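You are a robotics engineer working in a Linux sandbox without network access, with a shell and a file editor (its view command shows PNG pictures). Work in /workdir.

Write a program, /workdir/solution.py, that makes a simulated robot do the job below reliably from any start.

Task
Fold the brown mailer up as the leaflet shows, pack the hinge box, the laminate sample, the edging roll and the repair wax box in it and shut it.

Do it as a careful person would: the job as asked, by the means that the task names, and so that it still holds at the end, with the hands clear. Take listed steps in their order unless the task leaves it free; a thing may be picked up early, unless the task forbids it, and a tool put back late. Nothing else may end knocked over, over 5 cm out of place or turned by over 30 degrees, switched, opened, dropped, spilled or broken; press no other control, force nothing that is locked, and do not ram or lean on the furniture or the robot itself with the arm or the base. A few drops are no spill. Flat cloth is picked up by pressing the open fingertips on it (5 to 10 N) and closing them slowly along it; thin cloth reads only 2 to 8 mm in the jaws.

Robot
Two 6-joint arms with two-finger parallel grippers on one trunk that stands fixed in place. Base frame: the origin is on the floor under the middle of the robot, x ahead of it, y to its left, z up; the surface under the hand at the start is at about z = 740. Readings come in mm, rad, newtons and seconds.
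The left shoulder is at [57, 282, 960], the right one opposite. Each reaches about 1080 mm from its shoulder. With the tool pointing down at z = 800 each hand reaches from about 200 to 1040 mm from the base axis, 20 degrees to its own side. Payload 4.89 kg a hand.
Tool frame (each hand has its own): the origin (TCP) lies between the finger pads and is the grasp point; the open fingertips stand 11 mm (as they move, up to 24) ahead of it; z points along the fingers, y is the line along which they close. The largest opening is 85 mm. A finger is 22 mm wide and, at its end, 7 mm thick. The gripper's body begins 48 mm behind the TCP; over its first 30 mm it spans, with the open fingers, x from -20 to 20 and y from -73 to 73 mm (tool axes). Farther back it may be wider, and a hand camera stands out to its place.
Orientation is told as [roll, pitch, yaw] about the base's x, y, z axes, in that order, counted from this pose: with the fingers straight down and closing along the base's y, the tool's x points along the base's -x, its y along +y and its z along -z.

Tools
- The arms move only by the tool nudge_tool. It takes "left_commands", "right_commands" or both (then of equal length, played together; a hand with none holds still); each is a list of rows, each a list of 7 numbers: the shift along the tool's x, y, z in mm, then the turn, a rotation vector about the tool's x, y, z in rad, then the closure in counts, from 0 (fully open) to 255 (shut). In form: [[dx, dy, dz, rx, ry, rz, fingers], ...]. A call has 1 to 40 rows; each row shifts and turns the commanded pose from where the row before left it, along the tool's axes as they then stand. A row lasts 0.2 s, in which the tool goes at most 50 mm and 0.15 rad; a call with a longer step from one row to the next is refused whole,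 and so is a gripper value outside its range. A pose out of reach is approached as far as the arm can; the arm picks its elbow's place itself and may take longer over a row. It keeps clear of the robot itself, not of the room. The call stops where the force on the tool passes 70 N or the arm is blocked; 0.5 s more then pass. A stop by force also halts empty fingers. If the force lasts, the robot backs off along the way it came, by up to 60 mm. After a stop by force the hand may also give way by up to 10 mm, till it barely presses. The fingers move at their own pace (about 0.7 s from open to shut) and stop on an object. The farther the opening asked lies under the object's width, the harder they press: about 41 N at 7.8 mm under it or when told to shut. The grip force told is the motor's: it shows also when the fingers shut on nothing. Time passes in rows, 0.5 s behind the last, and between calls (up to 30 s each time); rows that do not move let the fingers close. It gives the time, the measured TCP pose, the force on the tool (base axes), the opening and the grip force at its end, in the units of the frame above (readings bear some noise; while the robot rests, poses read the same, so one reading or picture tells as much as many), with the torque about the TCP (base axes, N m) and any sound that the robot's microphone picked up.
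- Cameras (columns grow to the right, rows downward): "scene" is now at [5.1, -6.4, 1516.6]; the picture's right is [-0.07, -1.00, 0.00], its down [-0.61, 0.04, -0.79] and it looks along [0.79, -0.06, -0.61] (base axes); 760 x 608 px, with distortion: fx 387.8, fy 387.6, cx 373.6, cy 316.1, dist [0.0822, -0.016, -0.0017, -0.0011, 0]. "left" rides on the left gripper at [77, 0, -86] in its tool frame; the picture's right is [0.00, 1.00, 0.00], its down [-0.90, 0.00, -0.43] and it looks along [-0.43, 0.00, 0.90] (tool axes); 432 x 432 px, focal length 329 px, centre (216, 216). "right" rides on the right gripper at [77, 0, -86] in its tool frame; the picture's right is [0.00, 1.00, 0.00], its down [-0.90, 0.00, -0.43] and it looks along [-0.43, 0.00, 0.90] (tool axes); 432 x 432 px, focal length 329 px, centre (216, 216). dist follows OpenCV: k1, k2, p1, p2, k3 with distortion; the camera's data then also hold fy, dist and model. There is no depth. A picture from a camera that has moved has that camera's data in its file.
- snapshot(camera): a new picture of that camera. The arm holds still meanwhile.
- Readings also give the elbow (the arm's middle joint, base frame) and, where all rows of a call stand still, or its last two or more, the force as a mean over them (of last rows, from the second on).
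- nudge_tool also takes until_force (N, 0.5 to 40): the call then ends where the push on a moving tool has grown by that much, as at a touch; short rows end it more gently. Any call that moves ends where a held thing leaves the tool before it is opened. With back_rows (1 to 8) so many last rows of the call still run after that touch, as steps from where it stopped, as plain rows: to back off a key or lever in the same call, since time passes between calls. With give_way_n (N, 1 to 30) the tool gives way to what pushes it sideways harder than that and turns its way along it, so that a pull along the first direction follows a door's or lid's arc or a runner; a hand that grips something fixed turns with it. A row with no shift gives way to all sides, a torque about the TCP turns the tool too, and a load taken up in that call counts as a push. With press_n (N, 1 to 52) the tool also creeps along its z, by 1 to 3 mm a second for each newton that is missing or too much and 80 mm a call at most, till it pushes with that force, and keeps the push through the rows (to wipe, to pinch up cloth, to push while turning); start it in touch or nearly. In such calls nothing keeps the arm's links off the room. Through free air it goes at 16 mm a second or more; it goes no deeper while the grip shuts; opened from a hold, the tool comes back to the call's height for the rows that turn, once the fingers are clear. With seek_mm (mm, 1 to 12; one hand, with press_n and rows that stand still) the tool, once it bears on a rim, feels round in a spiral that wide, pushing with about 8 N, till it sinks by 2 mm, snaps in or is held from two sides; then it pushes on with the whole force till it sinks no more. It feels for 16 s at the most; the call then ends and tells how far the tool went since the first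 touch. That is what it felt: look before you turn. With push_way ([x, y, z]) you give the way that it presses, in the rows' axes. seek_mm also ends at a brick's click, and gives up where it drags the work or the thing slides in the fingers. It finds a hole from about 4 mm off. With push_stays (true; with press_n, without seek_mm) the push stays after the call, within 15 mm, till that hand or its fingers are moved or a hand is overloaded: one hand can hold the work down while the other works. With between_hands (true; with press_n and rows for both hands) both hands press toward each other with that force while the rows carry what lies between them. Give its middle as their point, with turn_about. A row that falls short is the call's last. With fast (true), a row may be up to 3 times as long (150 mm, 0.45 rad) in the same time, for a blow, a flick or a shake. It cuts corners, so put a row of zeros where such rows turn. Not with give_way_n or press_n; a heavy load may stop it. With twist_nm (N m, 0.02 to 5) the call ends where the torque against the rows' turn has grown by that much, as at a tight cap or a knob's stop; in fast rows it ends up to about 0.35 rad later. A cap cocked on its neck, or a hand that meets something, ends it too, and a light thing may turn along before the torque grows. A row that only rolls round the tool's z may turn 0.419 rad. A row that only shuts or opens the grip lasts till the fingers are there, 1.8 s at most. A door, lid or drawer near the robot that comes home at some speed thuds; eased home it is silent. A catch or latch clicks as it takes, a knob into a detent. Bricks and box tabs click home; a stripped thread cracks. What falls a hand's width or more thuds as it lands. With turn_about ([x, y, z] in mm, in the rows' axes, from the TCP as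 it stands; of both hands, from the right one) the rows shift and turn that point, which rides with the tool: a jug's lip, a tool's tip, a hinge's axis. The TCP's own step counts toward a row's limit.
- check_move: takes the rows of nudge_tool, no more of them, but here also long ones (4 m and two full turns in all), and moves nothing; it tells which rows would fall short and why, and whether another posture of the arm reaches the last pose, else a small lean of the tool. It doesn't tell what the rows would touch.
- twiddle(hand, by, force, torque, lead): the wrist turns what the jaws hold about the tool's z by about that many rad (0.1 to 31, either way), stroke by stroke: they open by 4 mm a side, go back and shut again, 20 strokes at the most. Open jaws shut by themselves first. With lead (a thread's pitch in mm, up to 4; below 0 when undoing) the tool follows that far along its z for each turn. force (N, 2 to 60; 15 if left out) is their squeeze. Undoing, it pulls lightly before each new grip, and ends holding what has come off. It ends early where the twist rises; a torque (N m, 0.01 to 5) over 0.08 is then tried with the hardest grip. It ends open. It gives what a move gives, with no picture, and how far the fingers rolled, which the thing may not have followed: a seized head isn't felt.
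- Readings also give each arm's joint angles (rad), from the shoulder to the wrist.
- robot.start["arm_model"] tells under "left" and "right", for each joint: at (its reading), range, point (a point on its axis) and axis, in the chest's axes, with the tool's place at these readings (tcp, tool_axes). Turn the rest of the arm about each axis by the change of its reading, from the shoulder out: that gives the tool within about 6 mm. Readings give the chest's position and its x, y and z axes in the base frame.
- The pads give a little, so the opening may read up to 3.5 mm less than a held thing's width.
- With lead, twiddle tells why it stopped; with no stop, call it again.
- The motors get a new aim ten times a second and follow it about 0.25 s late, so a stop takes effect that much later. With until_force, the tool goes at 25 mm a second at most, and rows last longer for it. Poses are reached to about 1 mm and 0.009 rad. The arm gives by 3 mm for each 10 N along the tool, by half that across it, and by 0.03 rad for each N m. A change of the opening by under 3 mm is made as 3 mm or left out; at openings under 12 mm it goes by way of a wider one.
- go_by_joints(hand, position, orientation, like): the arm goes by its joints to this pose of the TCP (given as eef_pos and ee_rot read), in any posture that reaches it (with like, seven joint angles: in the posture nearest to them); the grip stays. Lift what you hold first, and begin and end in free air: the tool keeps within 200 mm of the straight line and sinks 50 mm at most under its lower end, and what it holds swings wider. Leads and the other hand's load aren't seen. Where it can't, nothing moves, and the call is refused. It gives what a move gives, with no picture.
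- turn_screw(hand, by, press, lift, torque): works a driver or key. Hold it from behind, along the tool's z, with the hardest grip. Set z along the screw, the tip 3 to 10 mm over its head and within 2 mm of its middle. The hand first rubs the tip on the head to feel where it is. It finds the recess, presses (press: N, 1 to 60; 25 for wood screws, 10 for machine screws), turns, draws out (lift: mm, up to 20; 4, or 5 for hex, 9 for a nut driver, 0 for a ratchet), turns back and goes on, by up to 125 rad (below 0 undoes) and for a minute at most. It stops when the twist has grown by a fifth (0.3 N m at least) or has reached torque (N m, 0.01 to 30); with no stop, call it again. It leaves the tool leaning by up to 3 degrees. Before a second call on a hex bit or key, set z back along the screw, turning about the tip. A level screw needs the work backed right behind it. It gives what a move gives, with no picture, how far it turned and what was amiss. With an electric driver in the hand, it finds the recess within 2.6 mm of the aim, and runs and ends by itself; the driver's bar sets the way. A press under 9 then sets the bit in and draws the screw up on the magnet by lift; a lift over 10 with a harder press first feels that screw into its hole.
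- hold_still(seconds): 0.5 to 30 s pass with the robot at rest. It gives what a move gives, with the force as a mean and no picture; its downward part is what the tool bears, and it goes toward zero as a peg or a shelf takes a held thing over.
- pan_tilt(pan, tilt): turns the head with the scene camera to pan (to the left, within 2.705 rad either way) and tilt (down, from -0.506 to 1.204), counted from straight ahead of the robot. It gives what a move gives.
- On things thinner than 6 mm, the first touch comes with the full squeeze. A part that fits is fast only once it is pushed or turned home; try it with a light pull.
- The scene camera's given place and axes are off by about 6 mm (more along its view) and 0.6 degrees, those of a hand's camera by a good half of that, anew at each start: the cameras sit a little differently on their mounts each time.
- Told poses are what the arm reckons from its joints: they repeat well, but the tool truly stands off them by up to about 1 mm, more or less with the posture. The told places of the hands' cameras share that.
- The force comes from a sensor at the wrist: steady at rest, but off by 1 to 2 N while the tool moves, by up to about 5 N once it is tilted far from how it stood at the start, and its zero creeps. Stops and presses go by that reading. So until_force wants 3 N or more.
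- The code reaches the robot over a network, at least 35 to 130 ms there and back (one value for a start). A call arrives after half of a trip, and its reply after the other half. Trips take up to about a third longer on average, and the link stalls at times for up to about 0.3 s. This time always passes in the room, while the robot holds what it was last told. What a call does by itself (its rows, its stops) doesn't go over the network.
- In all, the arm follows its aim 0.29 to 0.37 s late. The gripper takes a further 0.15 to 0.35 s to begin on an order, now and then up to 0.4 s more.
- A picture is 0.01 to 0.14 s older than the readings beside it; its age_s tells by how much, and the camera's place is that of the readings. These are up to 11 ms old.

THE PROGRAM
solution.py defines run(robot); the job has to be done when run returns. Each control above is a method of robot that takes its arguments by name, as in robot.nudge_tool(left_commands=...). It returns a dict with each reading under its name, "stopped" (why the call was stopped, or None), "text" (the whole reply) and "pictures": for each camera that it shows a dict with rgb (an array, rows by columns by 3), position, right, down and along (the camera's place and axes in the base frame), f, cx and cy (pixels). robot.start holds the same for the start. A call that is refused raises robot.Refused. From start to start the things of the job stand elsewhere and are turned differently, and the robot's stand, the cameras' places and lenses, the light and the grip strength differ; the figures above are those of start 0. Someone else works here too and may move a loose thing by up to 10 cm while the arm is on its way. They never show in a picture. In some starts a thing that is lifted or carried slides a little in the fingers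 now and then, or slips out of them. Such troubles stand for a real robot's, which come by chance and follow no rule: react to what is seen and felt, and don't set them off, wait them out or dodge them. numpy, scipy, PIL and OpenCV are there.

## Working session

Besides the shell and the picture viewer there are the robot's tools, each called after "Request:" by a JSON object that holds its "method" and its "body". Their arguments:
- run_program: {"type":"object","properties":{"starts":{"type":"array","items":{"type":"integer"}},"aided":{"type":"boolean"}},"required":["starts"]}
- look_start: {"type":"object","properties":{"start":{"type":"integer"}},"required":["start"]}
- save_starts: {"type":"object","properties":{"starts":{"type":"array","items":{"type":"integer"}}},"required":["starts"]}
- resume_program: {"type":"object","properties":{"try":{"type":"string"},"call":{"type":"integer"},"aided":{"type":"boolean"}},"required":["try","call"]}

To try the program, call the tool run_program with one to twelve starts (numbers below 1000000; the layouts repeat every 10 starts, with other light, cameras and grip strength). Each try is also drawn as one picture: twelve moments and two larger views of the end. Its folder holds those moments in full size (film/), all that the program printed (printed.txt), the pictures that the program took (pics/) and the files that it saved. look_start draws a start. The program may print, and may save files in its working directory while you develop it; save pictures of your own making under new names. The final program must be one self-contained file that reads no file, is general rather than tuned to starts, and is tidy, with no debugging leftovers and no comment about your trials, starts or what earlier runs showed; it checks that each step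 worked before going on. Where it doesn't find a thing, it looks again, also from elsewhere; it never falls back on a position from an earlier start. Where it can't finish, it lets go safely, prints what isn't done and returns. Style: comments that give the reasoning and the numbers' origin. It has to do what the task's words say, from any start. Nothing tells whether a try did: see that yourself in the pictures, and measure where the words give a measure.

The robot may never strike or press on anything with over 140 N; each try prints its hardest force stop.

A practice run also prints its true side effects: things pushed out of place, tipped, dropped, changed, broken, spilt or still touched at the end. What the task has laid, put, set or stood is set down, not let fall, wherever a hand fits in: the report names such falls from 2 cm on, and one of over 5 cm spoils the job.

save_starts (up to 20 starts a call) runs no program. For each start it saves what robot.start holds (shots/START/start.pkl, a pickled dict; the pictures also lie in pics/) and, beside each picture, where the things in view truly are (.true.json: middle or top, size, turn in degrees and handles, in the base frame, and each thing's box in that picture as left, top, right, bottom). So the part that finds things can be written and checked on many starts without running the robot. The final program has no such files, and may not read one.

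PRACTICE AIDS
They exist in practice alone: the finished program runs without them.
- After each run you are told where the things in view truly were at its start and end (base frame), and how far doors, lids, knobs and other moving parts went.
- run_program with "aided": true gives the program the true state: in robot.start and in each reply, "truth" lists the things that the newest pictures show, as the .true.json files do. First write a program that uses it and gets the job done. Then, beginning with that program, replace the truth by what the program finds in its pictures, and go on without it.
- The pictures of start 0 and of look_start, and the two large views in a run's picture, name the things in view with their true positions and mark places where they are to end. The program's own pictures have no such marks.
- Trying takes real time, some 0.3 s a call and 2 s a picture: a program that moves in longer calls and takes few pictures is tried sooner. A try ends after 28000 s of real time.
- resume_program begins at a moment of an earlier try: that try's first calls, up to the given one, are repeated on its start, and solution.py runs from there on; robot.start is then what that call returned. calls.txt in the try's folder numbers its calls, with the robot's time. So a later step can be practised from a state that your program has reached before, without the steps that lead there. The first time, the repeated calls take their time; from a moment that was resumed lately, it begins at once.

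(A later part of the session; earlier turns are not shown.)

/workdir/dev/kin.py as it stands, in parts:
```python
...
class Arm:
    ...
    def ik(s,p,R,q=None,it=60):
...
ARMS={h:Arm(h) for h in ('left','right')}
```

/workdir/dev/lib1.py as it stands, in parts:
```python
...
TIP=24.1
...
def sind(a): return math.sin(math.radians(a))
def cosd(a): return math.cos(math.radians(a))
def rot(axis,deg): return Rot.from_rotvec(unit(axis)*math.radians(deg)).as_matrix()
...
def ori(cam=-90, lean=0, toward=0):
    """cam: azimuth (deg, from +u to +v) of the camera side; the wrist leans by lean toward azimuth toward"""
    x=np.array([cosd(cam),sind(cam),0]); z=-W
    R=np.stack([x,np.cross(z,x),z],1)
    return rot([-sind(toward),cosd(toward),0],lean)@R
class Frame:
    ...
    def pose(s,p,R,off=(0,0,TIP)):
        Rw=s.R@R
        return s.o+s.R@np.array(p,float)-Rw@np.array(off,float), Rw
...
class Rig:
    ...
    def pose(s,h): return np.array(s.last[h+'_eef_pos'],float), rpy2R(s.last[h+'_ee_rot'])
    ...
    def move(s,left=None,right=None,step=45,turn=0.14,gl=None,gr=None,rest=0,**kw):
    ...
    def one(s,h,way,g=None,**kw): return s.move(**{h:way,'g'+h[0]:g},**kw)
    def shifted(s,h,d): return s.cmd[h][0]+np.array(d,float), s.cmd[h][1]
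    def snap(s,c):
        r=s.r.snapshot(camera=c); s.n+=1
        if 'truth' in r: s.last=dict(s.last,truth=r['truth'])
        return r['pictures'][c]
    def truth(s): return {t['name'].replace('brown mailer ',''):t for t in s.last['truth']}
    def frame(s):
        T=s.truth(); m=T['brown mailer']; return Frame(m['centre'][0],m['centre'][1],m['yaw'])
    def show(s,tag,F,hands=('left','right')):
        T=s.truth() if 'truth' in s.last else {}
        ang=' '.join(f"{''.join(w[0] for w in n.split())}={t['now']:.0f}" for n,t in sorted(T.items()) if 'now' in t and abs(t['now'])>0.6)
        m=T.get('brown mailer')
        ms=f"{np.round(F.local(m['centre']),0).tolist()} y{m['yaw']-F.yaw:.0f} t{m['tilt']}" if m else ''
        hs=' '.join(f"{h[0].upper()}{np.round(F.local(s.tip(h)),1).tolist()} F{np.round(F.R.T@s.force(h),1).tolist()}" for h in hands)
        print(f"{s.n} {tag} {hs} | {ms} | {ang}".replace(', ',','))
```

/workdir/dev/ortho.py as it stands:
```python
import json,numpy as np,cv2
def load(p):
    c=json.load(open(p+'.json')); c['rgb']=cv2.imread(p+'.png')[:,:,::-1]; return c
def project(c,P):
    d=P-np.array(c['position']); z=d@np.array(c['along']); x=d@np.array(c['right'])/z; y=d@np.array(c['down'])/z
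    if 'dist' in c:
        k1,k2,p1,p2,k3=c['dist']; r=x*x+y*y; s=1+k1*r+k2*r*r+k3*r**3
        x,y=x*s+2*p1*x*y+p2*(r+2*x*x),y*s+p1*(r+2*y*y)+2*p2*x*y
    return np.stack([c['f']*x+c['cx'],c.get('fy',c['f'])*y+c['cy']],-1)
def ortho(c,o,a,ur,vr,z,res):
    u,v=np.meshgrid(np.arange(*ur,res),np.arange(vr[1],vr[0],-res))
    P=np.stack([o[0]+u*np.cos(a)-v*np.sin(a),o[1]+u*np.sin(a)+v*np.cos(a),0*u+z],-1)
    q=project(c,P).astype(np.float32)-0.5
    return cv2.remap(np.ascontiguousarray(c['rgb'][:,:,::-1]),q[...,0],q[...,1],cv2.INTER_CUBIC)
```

Request:
{"method": "resume_program", "body": {"try": "010_start5", "call": 17, "aided": true}}

```text
start 5: the program ran to its end; ended at 120 s after 30 calls; force stops 0; side effects: spares mailer is still touched; picture: runs/011_start5/film.png
truly, at the start (base frame, mm): brown mailer middle [734.0, -28.0, 741.0], turned -91.0 degrees; hinge box middle [767.0, 327.0, 749.0], turned 34.0 degrees; brown mailer inside top [738.0, -28.0, 743.0], turned -91.0 degrees; laminate sample middle [781.0, -321.0, 749.0], turned -92.0 degrees; edging roll middle [647.0, -285.0, 749.0], turned 45.0 degrees; repair wax box middle [648.0, 302.0, 748.0], turned -20.0 degrees; brown mailer left front ear middle [641.0, 102.0, 741.0], turned to -0.0 degrees (shut 90.0, open 0.0); brown mailer left inner wall middle [736.0, 176.0, 741.0], turned to 0.0 degrees (shut 90.0, open 0.0); brown mailer right front ear middle [638.0, -156.0, 741.0], turned to -0.0 degrees (shut 90.0, open 0.0); brown mailer left wall top middle [736.0, 142.0, 741.0], turned to 0.0 degrees (shut 90.0, open 0.0); brown mailer left outer wall middle [735.0, 107.0, 741.0], turned to 0.0 degrees (shut 90.0, open 0.0); brown mailer right wall top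 middle [732.0, -198.0, 741.0], turned to 0.0 degrees (shut 90.0, open 0.0); brown mailer right outer wall middle [732.0, -163.0, 741.0], turned to 0.0 degrees (shut 90.0, open 0.0); brown mailer right inner wall middle [731.0, -232.0, 741.0], turned to 0.0 degrees (shut 90.0, open 0.0); brown mailer front wall middle [638.0, -27.0, 741.0], turned to 0.0 degrees (shut 90.0, open 0.0); brown mailer right back ear middle [826.0, -158.0, 741.0], turned to 0.0 degrees (shut 90.0, open 0.0)
truly, at the end (base frame, mm): brown mailer middle [733.0, -28.0, 741.0], turned -91.0 degrees; hinge box middle [767.0, 327.0, 749.0], turned 34.0 degrees; brown mailer inside top [737.0, -28.0, 743.0], turned -91.0 degrees; laminate sample middle [781.0, -321.0, 749.0], turned -92.0 degrees; edging roll middle [647.0, -285.0, 749.0], turned 45.0 degrees; repair wax box middle [648.0, 302.0, 748.0], turned -20.0 degrees; brown mailer back wall middle [829.0, -29.0, 741.0], turned to 0.0 degrees (shut 90.0, open 0.0); brown mailer front wall middle [671.0, -28.0, 773.0], turned to 93.1 degrees (shut 90.0, open 0.0); brown mailer right front ear middle [651.0, -149.0, 773.0], turned to -41.1 degrees (shut 90.0, open 0.0); brown mailer left back ear middle [829.0, 99.0, 741.0], turned to 0.0 degrees (shut 90.0, open 0.0); brown mailer left outer wall middle [734.0, 107.0, 741.0], turned to 0.0 degrees (shut 90.0, open 0.0); brown mailer lid middle [923.0, -30.0, 741.0], turned to -0.0 degrees (shut 90.0, open 0.0); brown mailer left front ear middle [653.0, 94.0, 773.0], turned to -41.1 degrees (shut 90.0, open 0.0); brown mailer left wall top middle [735.0, 142.0, 742.0], turned to -0.0 degrees (shut 90.0, open 0.0); brown mailer left lid wing middle [925.0, 85.0, 741.0], turned to 0.0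 degrees (shut 90.0, open 0.0); brown mailer right inner wall middle [731.0, -232.0, 742.0], turned to -0.0 degrees (shut 90.0, open 0.0)
truly, parts that move: brown mailer left front ear turns from 90 (shut) to 0 (open) degrees: -0 at the start, -78.9 to -0 on the way, -41.1 at the end; brown mailer left inner wall turns from 90 (shut) to 0 (open) degrees: 0 at the start, 0 to 0 on the way, 0 at the end; brown mailer right front ear turns from 90 (shut) to 0 (open) degrees: -0 at the start, -78.9 to -0 on the way, -41.1 at the end; brown mailer left wall top turns from 90 (shut) to 0 (open) degrees: 0 at the start, 0 to 0 on the way, -0 at the end; brown mailer left outer wall turns from 90 (shut) to 0 (open) degrees: 0 at the start, 0 to 0 on the way, 0 at the end; brown mailer right wall top turns from 90 (shut) to 0 (open) degrees: 0 at the start, 0 to 0 on the way, -0 at the end; brown mailer right outer wall turns from 90 (shut) to 0 (open) degrees: 0 at the start, 0 to 0 on the way, 0 at the end; brown mailer right inner wall turns from 90 (shut) to 0 (open) degrees: 0 at the start, 0 to 0 on the way, -0 at the end
1 rel R[39.4,-145.5,10.2] F[-0.1,0.2,0.4] | [0.0,0.0,1.0] y-0 t0 | fw=26
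2 push60 R[39.7,-109.7,37.2] F[0.9,-6.6,2.6] | [0.0,-1.0,1.0] y-0 t0 | fw=58
3 rel R[40.0,-135.8,30.2] F[-0.2,0.5,0.0] | [0.0,-1.0,1.0] y-0 t0 | fw=28
5 push90 R[40.0,-77.1,44.7] F[-0.7,-3.7,1.4] | [0.0,-1.0,1.0] y-0 t0 | fw=90
6 rel R[40.0,-135.0,29.7] F[-0.2,0.4,-0.1] | [0.0,-1.0,1.0] y-0 t0 | fw=43
8 push105 R[39.8,-65.5,44.5] F[-0.8,-4.7,-1.0] | [0.0,-1.0,1.0] y-0 t0 | fw=105
9 rel R[39.9,-135.6,29.4] F[0.2,0.0,0.3] | [0.0,-1.0,1.0] y-0 t0 | fw=52
11 push120 R[39.7,-54.0,40.7] F[-0.7,-4.7,0.9] | [0.0,-1.0,1.0] y-0 t0 | fw=120
12 rel R[40.2,-135.6,29.9] F[0.2,0.4,0.1] | [0.0,-1.0,1.0] y-0 t0 | fw=61
14 push135 R[39.7,-44.6,34.5] F[0.3,-5.4,2.7] | [0.0,-1.0,1.0] y-0 t0 | fw=135 lfe=-1 rfe=-1
15 rel R[39.6,-135.2,29.5] F[-0.4,0.3,0.6] | [0.0,-1.0,1.0] y-0 t0 | fw=69 lfe=-1 rfe=-1
17 push150 R[39.5,-39.6,29.2] F[2.9,-13.4,10.1] | [0.0,-1.0,1.0] y-0 t0 | fw=144 lfe=-18 rfe=-18
18 rel R[39.5,-135.7,30.3] F[-0.1,0.1,-0.1] | [0.0,-1.0,1.0] y-0 t0 | fw=77 lfe=-7 rfe=-7
20 push165 R[39.5,-35.4,22.7] F[2.8,-15.1,16.9] | [0.0,-1.0,1.0] y-0 t0 | fw=154 lfe=-51 rfe=-51
21 rel R[39.8,-135.7,29.4] F[0.1,0.3,0.2] | [0.0,-1.0,1.0] y-0 t0 | fw=84 lfe=-32 rfe=-32
23 push175 R[39.1,-32.5,17.1] F[3.4,-14.3,23.5] | [0.0,-1.0,1.0] y-0 t0 | fw=161 lfe=-78 rfe=-78
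24 rel R[39.8,-136.1,30.1] F[-0.1,0.2,0.0] | [0.0,-1.0,1.0] y-0 t0 | fw=90 lfe=-38 rfe=-38
26 push180 R[39.5,-32.6,16.3] F[4.1,-17.0,32.0] | [0.0,-1.0,1.0] y-0 t0 | fw=162 lfe=-79 rfe=-79
27 rel R[40.1,-136.5,30.5] F[-0.0,0.2,0.2] | [0.0,-1.0,1.0] y-0 t0 | fw=93 lfe=-41 rfe=-41
28 wait L[19.9,38.5,5.5] F[-3.4,5.0,35.2] R[39.6,-146.5,10.3] F[-0.4,0.4,0.8] | [0.0,-1.0,1.0] y-0 t0 | fw=93 lfe=-41 rfe=-41
```

```bash
cd /workdir; python3 - <<'EOF'
import sys; sys.path.insert(0,'/workdir/dev')
from kin import *; from lib1 import *; from ortho import *
a=ARMS['right']
for lean,tw in ((0,0),(15,270),(30,270),(30,0),(60,0),(80,0)):
  for z in (0,120):
    s=''
    for y in (100,0,-100,-200,-300,-400,-500):
        q=None; best=0
        for x in range(600,1100,10):
            q,ok=a.ik(*Frame(x,y,-90).pose((0,0,z),ori(-90,lean,tw)),q,it=60)
            if not ok or q[2]<0.3: break
            best=x
        s+=f' {y}:{best}'
    print(lean,tw,z,s)
ims=[]
for s in range(10):
    c=load(f'shots/{s}/pics/000_scene'); c['rgb']=pickle.load(open(f'shots/{s}/start.pkl','rb'))['pictures']['scene']['rgb']
    im=ortho(c,(0,0),-np.pi/2,(-700,800),(450,1250),740,3)
    for x in range(500,1250,100):
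        cv2.putText(im,str(x),(0,(1250-x)//3),0,.35,(0,0,255))
        for y in range(-700,800,100): cv2.circle(im,((y+700)//3,(1250-x)//3),1 if y else 2,(0,0,255),-1)
    ims.append(im)
ims+= [ims[0]*0]*2
cv2.imwrite('/tmp/a.png',np.vstack([np.hstack(ims[i:i+3]) for i in range(0,12,3)]))
EOF
```

```text
0 0 0  100:810 0:870 -100:910 -200:940 -300:960 -400:970 -500:970
0 0 120  100:790 0:850 -100:900 -200:930 -300:950 -400:960 -500:950
15 270 0  100:880 0:940 -100:980 -200:1010 -300:1030 -400:1040 -500:1030
15 270 120  100:860 0:920 -100:970 -200:1000 -300:1020 -400:1030 -500:1020
30 270 0  100:930 0:990 -100:1030 -200:1060 -300:1080 -400:1090 -500:1090
30 270 120  100:930 0:990 -100:1030 -200:1060 -300:1080 -400:1090 -500:1090
30 0 0  100:890 0:930 -100:950 -200:970 -300:970 -400:960 -500:940
30 0 120  100:880 0:920 -100:940 -200:960 -300:960 -400:950 -500:930
60 0 0  100:910 0:950 -100:960 -200:970 -300:960 -400:930 -500:890
60 0 120  100:920 0:950 -100:970 -200:970 -300:950 -400:930 -500:890
80 0 0  100:870 0:940 -100:950 -200:930 -300:910 -400:870 -500:830
80 0 120  100:900 0:950 -100:960 -200:940 -300:910 -400:880 -500:830
```

View /tmp/a.png

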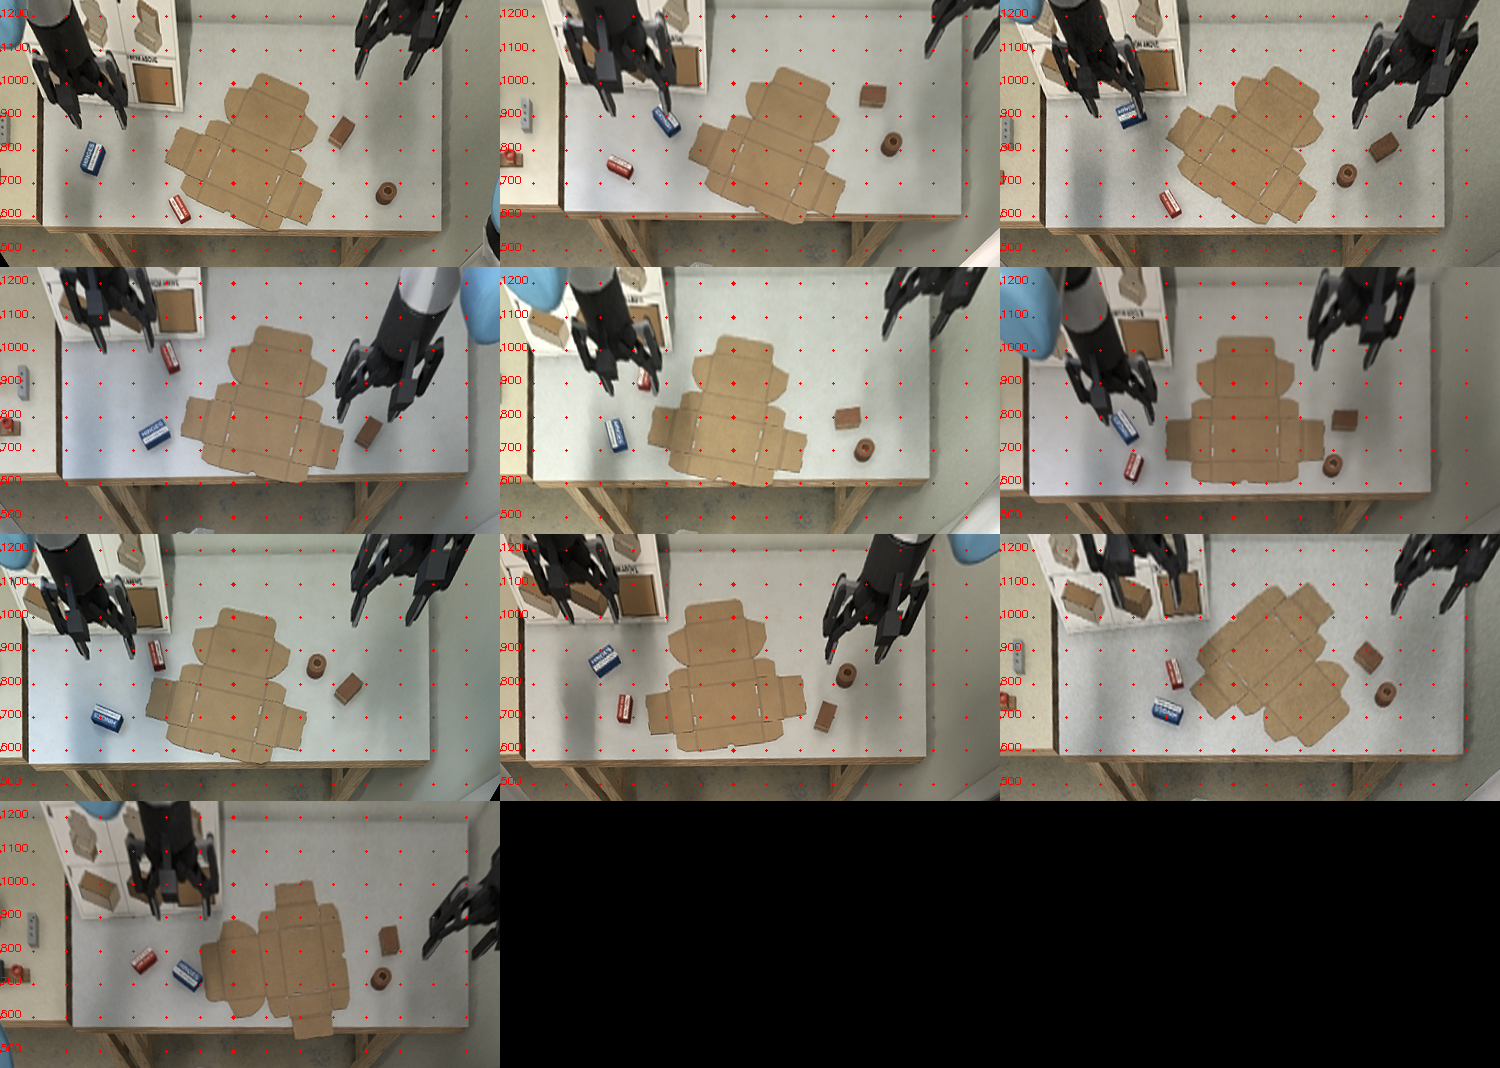

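```bash
cd /workdir; cat >> dev/lib1.py <<'EOF'
PIV={'back wall':(0,64),'front wall':(0,-64),'left outer wall':(-103.4,0),'right outer wall':(103.4,0)}
FLAT={'left back ear':(-100,96.5),'right back ear':(100,96.5),'left front ear':(-100,-96.3),'right front ear':(100,-96.3),'left inner wall':(-173.1,0),'right inner wall':(173.1,0),'left wall top':(-166.3,0),'right wall top':(166.3,0),'lid':(0,127),'tuck flap':(0,251.7),'left lid wing':(-92.2,188),'right lid wing':(92.2,188)}
def tframe(g):
    T=g.truth(); A=[(0,0)];B=[T['brown mailer']['centre'][:2]]
    for n,t in T.items():
        if n in PIV: A.append(PIV[n]);B.append(t['pivot'][:2])
        elif n in FLAT and t['pivot'][2]<743 and t['centre'][2]<743: A.append(FLAT[n]);B.append(t['pivot'][:2])
    A=np.array(A,float);B=np.array(B,float)
    if len(A)<3: return g.frame()
    a=A-A.mean(0);b=B-B.mean(0); y=math.atan2((a[:,0]*b[:,1]-a[:,1]*b[:,0]).sum(),(a*b).sum())
    o=B.mean(0)-rot(W,math.degrees(y))[:2,:2]@A.mean(0)
    return Frame(o[0],o[1],math.degrees(y))
def wrap(a): return (a+180)%360-180
WORLD=Frame(0,0,-90)
def drag(g,goal):
    RL=WORLD.R@ori(-90,20,180); RR=WORLD.R@ori(-90,20,0)
    def at(p,R,w): return np.array([p[0],p[1],740+w])-R@[0,0,TIP],R
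    for it in range(8):
        F=tframe(g); dy=wrap(goal.yaw-F.yaw)
        print('drag',F.o,F.yaw)
        if abs(dy)<1 and np.linalg.norm(F.o-goal.o)<3: return F
        c0=F.o+F.R@[0,40,0]; c1=goal.o+goal.R@[0,40,0]
        d=np.clip(dy,-50,50)
        def pts(t):
            c=c0+(c1-c0)*t; e=rot(W,d*(t-.5))@[0,105,0]; return c+e,c-e
        l,r=pts(0)
        g.move(left=[at(l,RL,40),at(l,RL,12)],right=[at(r,RR,40),at(r,RR,12)],gl=255,gr=255)
        ts=np.linspace(0,1,8)
        g.move(left=at(l,RL,0),right=at(r,RR,0),step=4); g.show('press',F)
        g.move(left=[at(pts(t)[0],RL,0) for t in ts],right=[at(pts(t)[1],RR,0) for t in ts],step=8); g.show('dragged',F)
        l,r=pts(1)
        g.move(left=at(l,RL,40),right=at(r,RR,40),step=10)
    return tframe(g)
EOF
cat dev/lib1.py > solution.py; cat >> solution.py <<'EOF'
def run(robot):
    g=Rig(robot)
    F=drag(g,Frame(612+82,0,-90)); P=F.pose
    g.move(left=P([-350,0,250],ori()),right=P([60,100,200],ori()))
    g.snap('right')
    g.move(right=P([60,-20,150],ori()))
    g.snap('right')
    g.move(right=P([60,200,200],ori(-90,10,-90)),gr=0)
    g.snap('right')
    g.move(right=P([350,0,250],ori()),gr=255)
    g.snap('scene'); g.show('end',F); print(list(g.truth()))
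EOF

```

```text
(no output)
```

Request:
{"method": "run_program", "body": {"starts": [4], "aided": true}}

```text
start 4: the program ran to its end; ended at 31 s after 20 calls; force stops 0; side effects: none; picture: runs/012_start4/film.png
truly, at the start (base frame, mm): brown mailer middle [745.0, 28.0, 741.0], turned -101.0 degrees; hinge box middle [750.0, 361.0, 749.0], turned -165.0 degrees; brown mailer inside top [749.0, 28.0, 743.0], turned -101.0 degrees; laminate sample middle [797.0, -330.0, 749.0], turned -84.0 degrees; edging roll middle [701.0, -380.0, 749.0], turned 41.0 degrees; repair wax box middle [930.0, 274.0, 748.0], turned 171.0 degrees; brown mailer left front ear middle [678.0, 173.0, 741.0], turned to -0.0 degrees (shut 90.0, open 0.0); brown mailer left wall top middle [778.0, 195.0, 741.0], turned to 0.0 degrees (shut 90.0, open 0.0); brown mailer left outer wall middle [771.0, 161.0, 741.0], turned to 0.0 degrees (shut 90.0, open 0.0); brown mailer left inner wall middle [784.0, 229.0, 741.0], turned to 0.0 degrees (shut 90.0, open 0.0); brown mailer front wall middle [652.0, 47.0, 741.0], turned to 0.0 degrees (shut 90.0, open 0.0); brown mailer right inner wall middle [706.0, -172.0, 741.0], turned to 0.0 degrees (shut 90.0, open 0.0); brown mailer right wall top middle [713.0, -138.0, 741.0], turned to 0.0 degrees (shut 90.0, open 0.0); brown mailer left back ear middle [862.0, 137.0, 741.0], turned to 0.0 degrees (shut 90.0, open 0.0); brown mailer right outer wall middle [719.0, -104.0, 741.0], turned to 0.0 degrees (shut 90.0, open 0.0); brown mailer right back ear middle [813.0, -116.0, 741.0], turned to 0.0 degrees (shut 90.0, open 0.0)
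truly, at the end (base frame, mm): brown mailer middle [695.0, 1.0, 741.0], turned -91.0 degrees; hinge box middle [750.0, 361.0, 749.0], turned -165.0 degrees; brown mailer inside top [699.0, 1.0, 743.0], turned -91.0 degrees; laminate sample middle [797.0, -330.0, 749.0], turned -84.0 degrees; edging roll middle [701.0, -380.0, 749.0], turned 41.0 degrees; repair wax box middle [930.0, 274.0, 748.0], turned 171.0 degrees; brown mailer left inner wall middle [697.0, 205.0, 742.0], turned to 0.0 degrees (shut 90.0, open 0.0); brown mailer right inner wall middle [693.0, -203.0, 742.0], turned to 0.0 degrees (shut 90.0, open 0.0); brown mailer left wall top middle [697.0, 171.0, 742.0], turned to 0.0 degrees (shut 90.0, open 0.0); brown mailer right wall top middle [693.0, -169.0, 742.0], turned to 0.0 degrees (shut 90.0, open 0.0); brown mailer left outer wall middle [696.0, 136.0, 741.0], turned to -0.0 degrees (shut 90.0, open 0.0); brown mailer right outer wall middle [694.0, -134.0, 741.0], turned to -0.0 degrees (shut 90.0, open 0.0); brown mailer left back ear middle [791.0, 128.0, 742.0], turned to 0.0 degrees (shut 90.0, open 0.0); brown mailer left front ear middle [602.0, 130.0, 742.0], turned to 0.0 degrees (shut 90.0, open 0.0); brown mailer right front ear middle [600.0, -127.0, 742.0], turned to 0.0 degrees (shut 90.0, open 0.0); brown mailer right back ear middle [788.0, -129.0, 742.0], turned to 0.0 degrees (shut 90.0, open 0.0)
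truly, parts that move: brown mailer left front ear turns from 90 (shut) to 0 (open) degrees: -0 at the start, -0 to -0 on the way, 0 at the end; brown mailer left wall top turns from 90 (shut) to 0 (open) degrees: 0 at the start, 0 to 0 on the way, 0 at the end; brown mailer left outer wall turns from 90 (shut) to 0 (open) degrees: 0 at the start, 0 to 0 on the way, -0 at the end; brown mailer left inner wall turns from 90 (shut) to 0 (open) degrees: 0 at the start, 0 to 0 on the way, 0 at the end; brown mailer front wall turns from 90 (shut) to 0 (open) degrees: 0 at the start, 0 to 0 on the way, 0 at the end; brown mailer right inner wall turns from 90 (shut) to 0 (open) degrees: 0 at the start, 0 to 0 on the way, 0 at the end; brown mailer right wall top turns from 90 (shut) to 0 (open) degrees: 0 at the start, 0 to 0 on the way, 0 at the end; brown mailer left back ear turns from 90 (shut) to 0 (open) degrees: 0 at the start, 0 to 0 on the way, 0 at the end
drag [745.33655323  28.46749324 740.        ] -101.0734547362052
2 press L[-104.7,30.1,3.5] F[0.3,-1.8,6.9] R[104.1,50.1,3.7] F[0.3,-1.2,6.2] | [1.0,-0.0,1.0] y0 t0 | 
3 dragged L[-71.4,-34.6,3.8] F[-1.6,3.0,6.3] R[130.1,24.6,3.6] F[-3.2,1.7,6.9] | [29.0,-37.0,1.0] y7 t0 | 
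drag [702.06812748   6.21727505 740.        ] -93.97827104161551
6 press L[-104.9,36.5,3.4] F[-0.1,-2.2,6.7] R[105.4,42.7,3.3] F[-0.9,-1.6,7.5] | [0.0,-0.0,1.0] y-0 t0 | 
7 dragged L[-101.1,23.2,3.7] F[-1.5,4.0,5.0] R[107.3,43.1,3.4] F[-2.8,-0.5,7.9] | [3.0,-4.0,1.0] y2 t0 | 
drag [697.34113923   2.38318761 740.        ] -91.49093143718599
10 press L[-105.4,38.5,3.4] F[0.0,-1.7,8.1] R[105.3,40.7,3.4] F[0.3,-1.2,7.7] | [0.0,-0.0,1.0] y0 t0 | 
11 dragged L[-104.1,34.2,3.4] F[-2.6,4.2,6.9] R[106.1,40.5,3.4] F[-1.7,1.4,6.8] | [1.0,-1.0,1.0] y0 t0 | 
drag [694.92642603   0.80046474 740.        ] -90.64137202531944
20 end L[-349.4,-0.1,248.6] F[0.1,0.3,-0.2] R[349.5,-0.3,250.3] F[-0.8,-0.5,-0.8] | [-0.0,0.0,1.0] y-0 t0 | 
['brown mailer', 'hinge box', 'inside', 'laminate sample', 'edging roll', 'repair wax box', 'left inner wall', 'right inner wall', 'left wall top', 'right wall top', 'left outer wall', 'right outer wall', 'left back ear', 'left front ear', 'right front ear', 'right back ear']
```

```bash
cd /workdir; ls runs/012_start4/pics | grep png; python3 - <<'EOF'
import sys,glob; sys.path.insert(0,'/workdir/dev')
from ortho import *
out=[]
fs=sorted(glob.glob('/workdir/runs/012_start4/pics/*_right.png'))[1:]
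for n in fs[1:]:
    c=load(n[:-4])
    im=ortho(c,(694.9,0.8),np.radians(-90.64),(-20,260),(-150,330),743,1/2.5)
    for u in range(-20,260,20):
        cv2.putText(im,str(u),(int((u+20)*2.5),22),0,.4,(0,0,255))
    for v in range(-140,330,20):
        cv2.putText(im,str(v),(0,int((330-v)*2.5)),0,.4,(0,0,255))
        for u in range(-20,260,20): cv2.circle(im,(int((u+20)*2.5),int((330-v)*2.5)),1,(0,0,255),-1)
    out.append(im)
cv2.imwrite('/tmp/a.png',np.hstack(out))
EOF
```

```text
000_left.png
000_right.png
000_scene.png
017_right.png
020_right.png
022_right.png
025_scene.png
```

View /tmp/a.png

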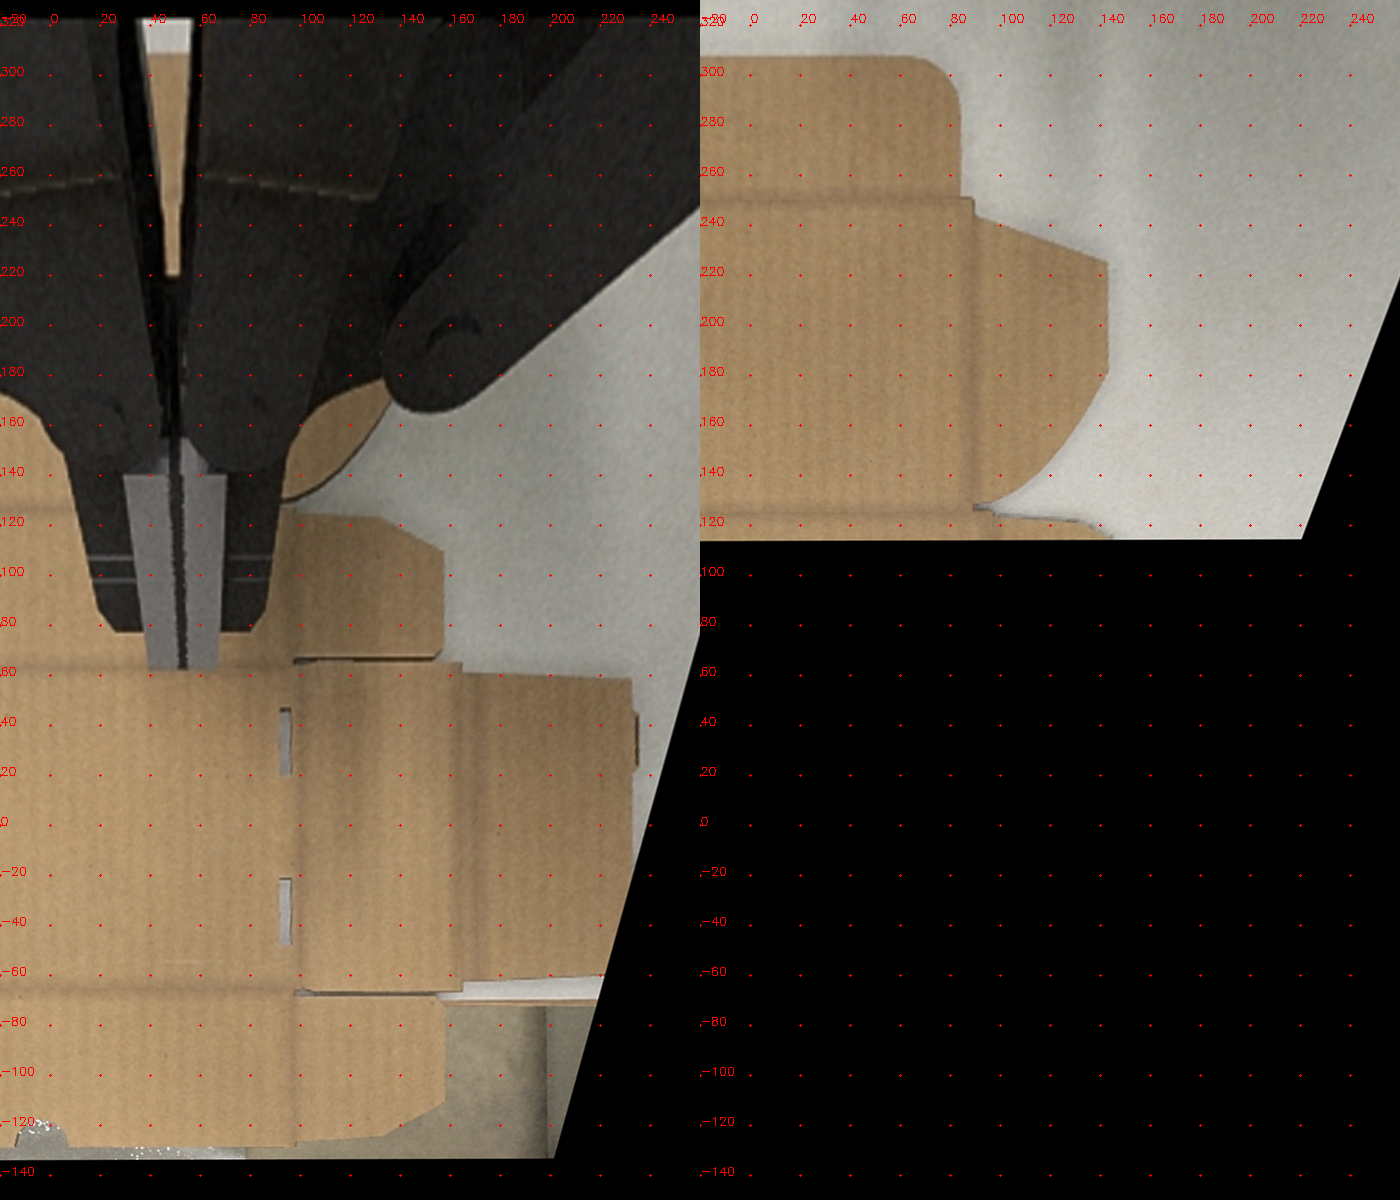

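```bash
cd /workdir; cat > dev/st1.py <<'EOF'
def panel(F,hinge,out,th,r,R,along=(0,0,0),gap=0):
    """tip against the outer face of a panel that hinges at `hinge`, lies along `out` when flat and is raised by th"""
    out=np.array(out,float); d=out*cosd(th)+W*sind(th); n=out*sind(th)-W*cosd(th)
    p=np.array(hinge,float)+along+d*r+n*(1.5+gap+11*abs(n@R[:,0])+7*abs(n@R[:,1]))
    return F.pose(p,R)
def lin(x,xs,ys): return float(np.interp(x,xs,ys))
def hold(g,F,h,u,v,R,depth=10,pull=0):
    low=3+11*abs(R[2,0])+7*abs(R[2,1])
    g.one(h,[F.pose([u,v,low+6],R)])
    g.one(h,[F.pose([u,v,low],R),F.pose([u,v-0.2*depth+pull,low-depth],R)],step=4)
def back_wall(g,F):
    P=F.pose
    RL=ori(-90,35,190); RS=ori(180,60,0)
    g.move(left=[P([-40,-105,80],RL),P([-40,-105,14],RL)],right=[P([230,199,120],RS),P([175,199,45],RS)],gl=255,gr=255)
    g.move(left=P([-40,-105,-10],RL),step=4); g.show('seesaw',F)
    g.snap('scene')
    g.move(right=[P([165,199,16],RS),P([95,199,16],RS)],step=15); g.show('under',F)
    g.move(left=P([-40,-105,40],RL),step=6); g.show('let go',F)
    g.move(left=P([-45,-20,45],RL)); 
    g.move(left=P([-45,-20,14],RL),step=6)
    hold(g,F,'left',-45,-20,RL); g.show('hold',F)
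    def way(th):
        R=ori(lin(th,[20,90],[180,270]),lin(th,[60,90,120],[60,55,35]),0)
        return panel(F,(0,64,1.5),V,th,lin(th,[90,115],[135,50]),R,U*lin(th,[90,115],[95,50]))
    for ths in ([20,30,40],[50,60,70,80,90],[95,100,105,110,115,120]):
        g.move(right=[way(t) for t in ths],step=15); g.show(f'arc{ths[-1]}',F)
    g.snap('scene')
    g.move(left=[P([-45,-20,20],RL),P([-230,-60,70],RL)],step=25); g.show('away',F)
    g.move(right=[way(t) for t in (125,130,135,140)],step=5); g.show('140',F)
    for k in range(4):
        g.move(right=g.shifted('right',[0,0,-5]),step=5); g.show('down',F)
    g.snap('scene')
    g.move(right=[way(t) for t in (140,130,120)],step=8); g.show('120',F)
    g.move(left=[P([-45,-20,20],RL)],step=25); hold(g,F,'left',-45,-20,RL); g.show('hold',F)
    R=ori(-90,35,0)
    g.move(right=[panel(F,(0,64,1.5),V,t,50,R,U*50) for t in (110,100,90)]+[P([100,110,70],R),P([230,110,90],R)],step=15); g.show('rel',F)
    g.snap('scene'); g.show('rel',F)
EOF
cat dev/lib1.py dev/st1.py > solution.py; cat >> solution.py <<'EOF'
def run(robot):
    g=Rig(robot)
    F=tframe(g); g.snap('scene')
    back_wall(g,F)
EOF
tail -8 runs/012_start4/calls.txt
```

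```text
13 23.6 s nudge_tool
14 23.6 s snapshot
15 25.7 s nudge_tool
16 25.7 s snapshot
17 28.2 s nudge_tool
18 28.2 s snapshot
19 31.3 s nudge_tool
20 31.3 s snapshot
```

Request:
{"method": "resume_program", "body": {"try": "012_start4", "call": 13, "aided": true}}

```text
start 4: the program ran to its end; ended at 72 s after 27 calls; force stops 0; side effects: spares mailer is still touched; picture: runs/013_start4/film.png
truly, at the start (base frame, mm): brown mailer middle [745.0, 28.0, 741.0], turned -101.0 degrees; hinge box middle [750.0, 361.0, 749.0], turned -165.0 degrees; brown mailer inside top [749.0, 28.0, 743.0], turned -101.0 degrees; laminate sample middle [797.0, -330.0, 749.0], turned -84.0 degrees; edging roll middle [701.0, -380.0, 749.0], turned 41.0 degrees; repair wax box middle [930.0, 274.0, 748.0], turned 171.0 degrees; brown mailer left front ear middle [678.0, 173.0, 741.0], turned to -0.0 degrees (shut 90.0, open 0.0); brown mailer left wall top middle [778.0, 195.0, 741.0], turned to 0.0 degrees (shut 90.0, open 0.0); brown mailer left outer wall middle [771.0, 161.0, 741.0], turned to 0.0 degrees (shut 90.0, open 0.0); brown mailer left inner wall middle [784.0, 229.0, 741.0], turned to 0.0 degrees (shut 90.0, open 0.0); brown mailer front wall middle [652.0, 47.0, 741.0], turned to 0.0 degrees (shut 90.0, open 0.0); brown mailer right inner wall middle [706.0, -172.0, 741.0], turned to 0.0 degrees (shut 90.0, open 0.0); brown mailer right wall top middle [713.0, -138.0, 741.0], turned to 0.0 degrees (shut 90.0, open 0.0); brown mailer left back ear middle [862.0, 137.0, 741.0], turned to 0.0 degrees (shut 90.0, open 0.0); brown mailer right outer wall middle [719.0, -104.0, 741.0], turned to 0.0 degrees (shut 90.0, open 0.0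); brown mailer right back ear middle [813.0, -116.0, 741.0], turned to 0.0 degrees (shut 90.0, open 0.0)
truly, at the end (base frame, mm): brown mailer middle [653.0, 7.0, 741.0], turned -91.0 degrees; hinge box middle [750.0, 361.0, 749.0], turned -165.0 degrees; brown mailer inside top [657.0, 7.0, 743.0], turned -91.0 degrees; laminate sample middle [797.0, -330.0, 749.0], turned -84.0 degrees; edging roll middle [701.0, -380.0, 749.0], turned 41.0 degrees; repair wax box middle [930.0, 274.0, 748.0], turned 171.0 degrees; brown mailer left outer wall middle [654.0, 142.0, 742.0], turned to 0.1 degrees (shut 90.0, open 0.0); brown mailer back wall middle [738.0, 6.0, 765.0], turned to 48.2 degrees (shut 90.0, open 0.0); brown mailer left back ear middle [738.0, 134.0, 764.0], turned to 0.0 degrees (shut 90.0, open 0.0); brown mailer left wall top middle [655.0, 177.0, 742.0], turned to 0.0 degrees (shut 90.0, open 0.0); brown mailer front wall middle [557.0, 8.0, 742.0], turned to 0.1 degrees (shut 90.0, open 0.0); brown mailer left front ear middle [560.0, 136.0, 742.0], turned to 1.2 degrees (shut 90.0, open 0.0); brown mailer right lid wing middle [794.0, -110.0, 841.0], turned to 15.9 degrees (shut 90.0, open 0.0); brown mailer left inner wall middle [655.0, 211.0, 742.0], turned to -0.0 degrees (shut 90.0, open 0.0); brown mailer lid middle [800.0, 5.0, 836.0], turned to 0.7 degrees (shut 90.0, open 0.0); brown mailer left lid wing middle [802.0, 120.0, 836.0], turned to -1.1 degrees (shut 90.0, open 0.0)
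truly, parts that move: brown mailer left front ear turns from 90 (shut) to 0 (open) degrees: -0 at the start, -0 to 2.7 on the way, 1.2 at the end; brown mailer left wall top turns from 90 (shut) to 0 (open) degrees: 0 at the start, 0 to 0 on the way, 0 at the end; brown mailer left outer wall turns from 90 (shut) to 0 (open) degrees: 0 at the start, 0 to 2.3 on the way, 0.1 at the end; brown mailer left inner wall turns from 90 (shut) to 0 (open) degrees: 0 at the start, 0 to 0 on the way, -0 at the end; brown mailer front wall turns from 90 (shut) to 0 (open) degrees: 0 at the start, -3.8 to 0.1 on the way, 0.1 at the end; brown mailer right inner wall turns from 90 (shut) to 0 (open) degrees: 0 at the start, 0 to 0 on the way, 0 at the end; brown mailer right wall top turns from 90 (shut) to 0 (open) degrees: 0 at the start, 0 to 0 on the way, 0 at the end; brown mailer left back ear turns from 90 (shut) to 0 (open) degrees: 0 at the start, 0 to 0 on the way, 0 at the end
1']
6 let go L[-42.6,-106.3,39.7] F[0.4,0.5,-2.2] R[95.3,198.7,16.8] F[-0.1,-1.0,-1.9] | [-0.0,-3.0,20.0] y-0 t13 | bw=-1 fw=-1 lfe=1 rlw=2
TEXT 7 ['stops so far: 1']
TEXT 8 ['stops so far: 1']
TEXT 9 ['stops so far: 1']
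TEXT 10 ['stops so far: 1']
10 hold L[-48.1,-20.9,4.5] F[1.0,4.5,14.5] R[95.3,198.7,16.7] F[0.5,-0.7,-2.7] | [-1.0,-3.0,2.0] y1 t0 | bw=12 lfe=1 low=1 l=4 rlw=31
TEXT 11 ['stops so far: 1']
11 arc40 L[-48.3,-21.2,4.5] F[0.6,4.8,13.5] R[95.7,176.5,78.8] F[0.5,0.1,-3.2] | [-2.0,-3.0,2.0] y1 t0 | bw=34 lfe=1 low=1 l=8 rlw=30
TEXT 12 ['stops so far: 1']
12 arc90 L[-48.2,-21.3,4.7] F[-1.3,2.7,14.3] R[95.2,77.0,137.8] F[0.6,1.2,-1.4] | [-1.0,-4.0,1.0] y1 t0 | bw=84 lfe=1 low=1 l=8 rlw=17
TEXT 13 ['stops so far: 1']
13 arc120 L[-49.6,-23.3,4.6] F[-5.5,-4.0,15.1] R[50.1,52.3,56.9] F[2.2,5.1,3.8] | [-5.0,-5.0,1.0] y3 t0 | bw=111 lfe=1 l=-9 rlw=16
TEXT 15 ['stops so far: 1']
15 away L[-232.9,-60.9,70.5] F[0.5,0.4,-1.6] R[49.7,50.5,53.9] F[0.1,0.9,0.7] | [-11.0,-33.0,3.0] y-4 t1 | bw=87 lfe=1 l=4 rlw=15 row=1
TEXT 16 ['stops so far: 1']
16 140 L[-232.8,-60.7,70.7] F[0.6,0.4,-1.8] R[49.5,34.7,48.8] F[0.2,0.7,9.4] | [-8.0,-40.0,2.0] y-1 t1 | bw=91 l=7 rlw=20 row=1
TEXT 17 ['stops so far: 1']
17 down L[-232.8,-60.9,70.9] F[0.6,0.2,-1.4] R[50.6,34.6,46.6] F[2.1,-0.2,17.2] | [-7.0,-41.0,3.0] y-0 t1 | bw=91 l=7 rlw=20 row=1
TEXT 18 ['stops so far: 1']
18 down L[-232.8,-61.0,71.0] F[0.5,0.5,-1.6] R[51.5,35.1,44.9] F[2.0,-0.2,22.9] | [-7.0,-41.0,3.0] y-0 t1 | bw=91 l=8 rlw=20 row=1
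TEXT 19 ['stops so far: 1']
19 down L[-232.8,-61.1,71.3] F[0.8,0.5,-1.7] R[52.0,35.0,43.0] F[3.1,-0.2,29.5] | [-7.0,-42.0,3.0] y-0 t1 | bw=91 l=8 rlw=20 row=1
TEXT 20 ['stops so far: 1']
20 down L[-232.8,-61.2,71.4] F[0.5,0.4,-1.8] R[52.0,35.3,41.2] F[4.0,-1.7,36.2] | [-6.0,-43.0,3.0] y1 t1 | bw=90 l=9 rlw=20 row=1
TEXT 22 ['stops so far: 1']
22 120 L[-232.8,-60.6,70.8] F[0.8,0.4,-1.7] R[50.0,50.2,53.2] F[-0.2,0.1,1.3] | [-6.0,-43.0,3.0] y1 t1 | bw=86 l=6 rlw=19 row=1
TEXT 23 ['stops so far: 1']
TEXT 24 ['stops so far: 1']
TEXT 25 ['stops so far: 1']
25 hold L[-47.8,-21.4,4.6] F[0.9,2.2,14.7] R[50.0,50.0,53.5] F[-0.5,-0.0,0.3] | [-6.0,-42.0,1.0] y-0 t0 | bw=86 llw=-1 l=5 rlw=18 row=1
TEXT 26 ['stops so far: 1']
26 rel L[-47.8,-21.5,4.6] F[0.1,2.0,15.0] R[230.8,109.2,91.4] F[-0.8,0.3,-0.4] | [-6.0,-42.0,1.0] y-0 t0 | bw=48 lfe=1 llw=-1 l=1 rlw=16
27 rel L[-47.8,-21.5,4.6] F[0.1,2.0,15.0] R[230.8,109.2,91.4] F[-0.8,0.3,-0.4] | [-6.0,-42.0,1.0] y-0 t0 | bw=48 lfe=1 llw=-1 l=1 rlw=16
```

```bash
cd /workdir; head -12 runs/013_start4/printed.txt | cut -c1-400; cat runs/013_start4/calls.txt | sed -n 12,22p; cd runs/013_start4/pics; ls *.png; python3 -c "
import cv2,numpy as np,glob
fs=sorted(glob.glob('*_scene.png'))[-4:]
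L=[cv2.resize(cv2.imread(n)[190:410,200:520],None,fx=2.4,fy=2.4,interpolation=cv2.INTER_CUBIC) for n in fs]
cv2.imwrite('/tmp/b.png',np.vstack([np.hstack(L[:2]),np.hstack(L[2:])]))
"
```

```text
STOP 2 stopped in row 15 (right hand): the arm was blocked (forearm on something outside); the commanded pose is now the measured one
TEXT 3 ['the right forearm leant on something, up to 10 N', 'stops so far: 1']
3 seesaw L[-41.8,-106.3,-9.8] F[-0.9,-0.0,2.2] R[211.7,186.8,128.3] F[-0.4,0.8,-0.8] | [1.0,-8.0,31.0] y1 t25 | bw=-1 fw=-4
TEXT 5 ['the right forearm leant on something, up to 9 N', 'stops so far: 1']
5 under L[-41.5,-106.5,-9.8] F[-0.5,-0.1,1.7] R[95.2,198.7,16.8] F[0.1,-0.9,-1.9] | [1.0,-8.0,31.0] y1 t25 | bw=-1 fw=-4
TEXT 6 ['stops so far: 1']
6 let go L[-42.6,-106.3,39.7] F[0.4,0.5,-2.2] R[95.3,198.7,16.8] F[-0.1,-1.0,-1.9] | [-0.0,-3.0,20.0] y-0 t13 | bw=-1 fw=-1 lfe=1 rlw=2
TEXT 7 ['stops so far: 1']
TEXT 8 ['stops so far: 1']
TEXT 9 ['stops so far: 1']
TEXT 10 ['stops so far: 1']
10 hold L[-48.1,-20.9,4.5] F[1.0,4.5,14.5] R[95.3,198.7,16.7] F[0.5,-0.7,-2.7] | [-1.0,-3.0,2.0] y1 t0 | bw=12 lfe=1 low=1 l=4 rlw=31
12 20.5 s nudge_tool
13 23.6 s nudge_tool
14 23.6 s snapshot
15 27.0 s nudge_tool
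16 33.2 s nudge_tool
17 33.3 s snapshot
18 37.6 s nudge_tool
19 40.8 s nudge_tool
20 41.8 s nudge_tool
21 43.7 s nudge_tool
22 44.5 s nudge_tool
018_scene.png
022_scene.png
035_scene.png
043_scene.png
051_scene.png
```

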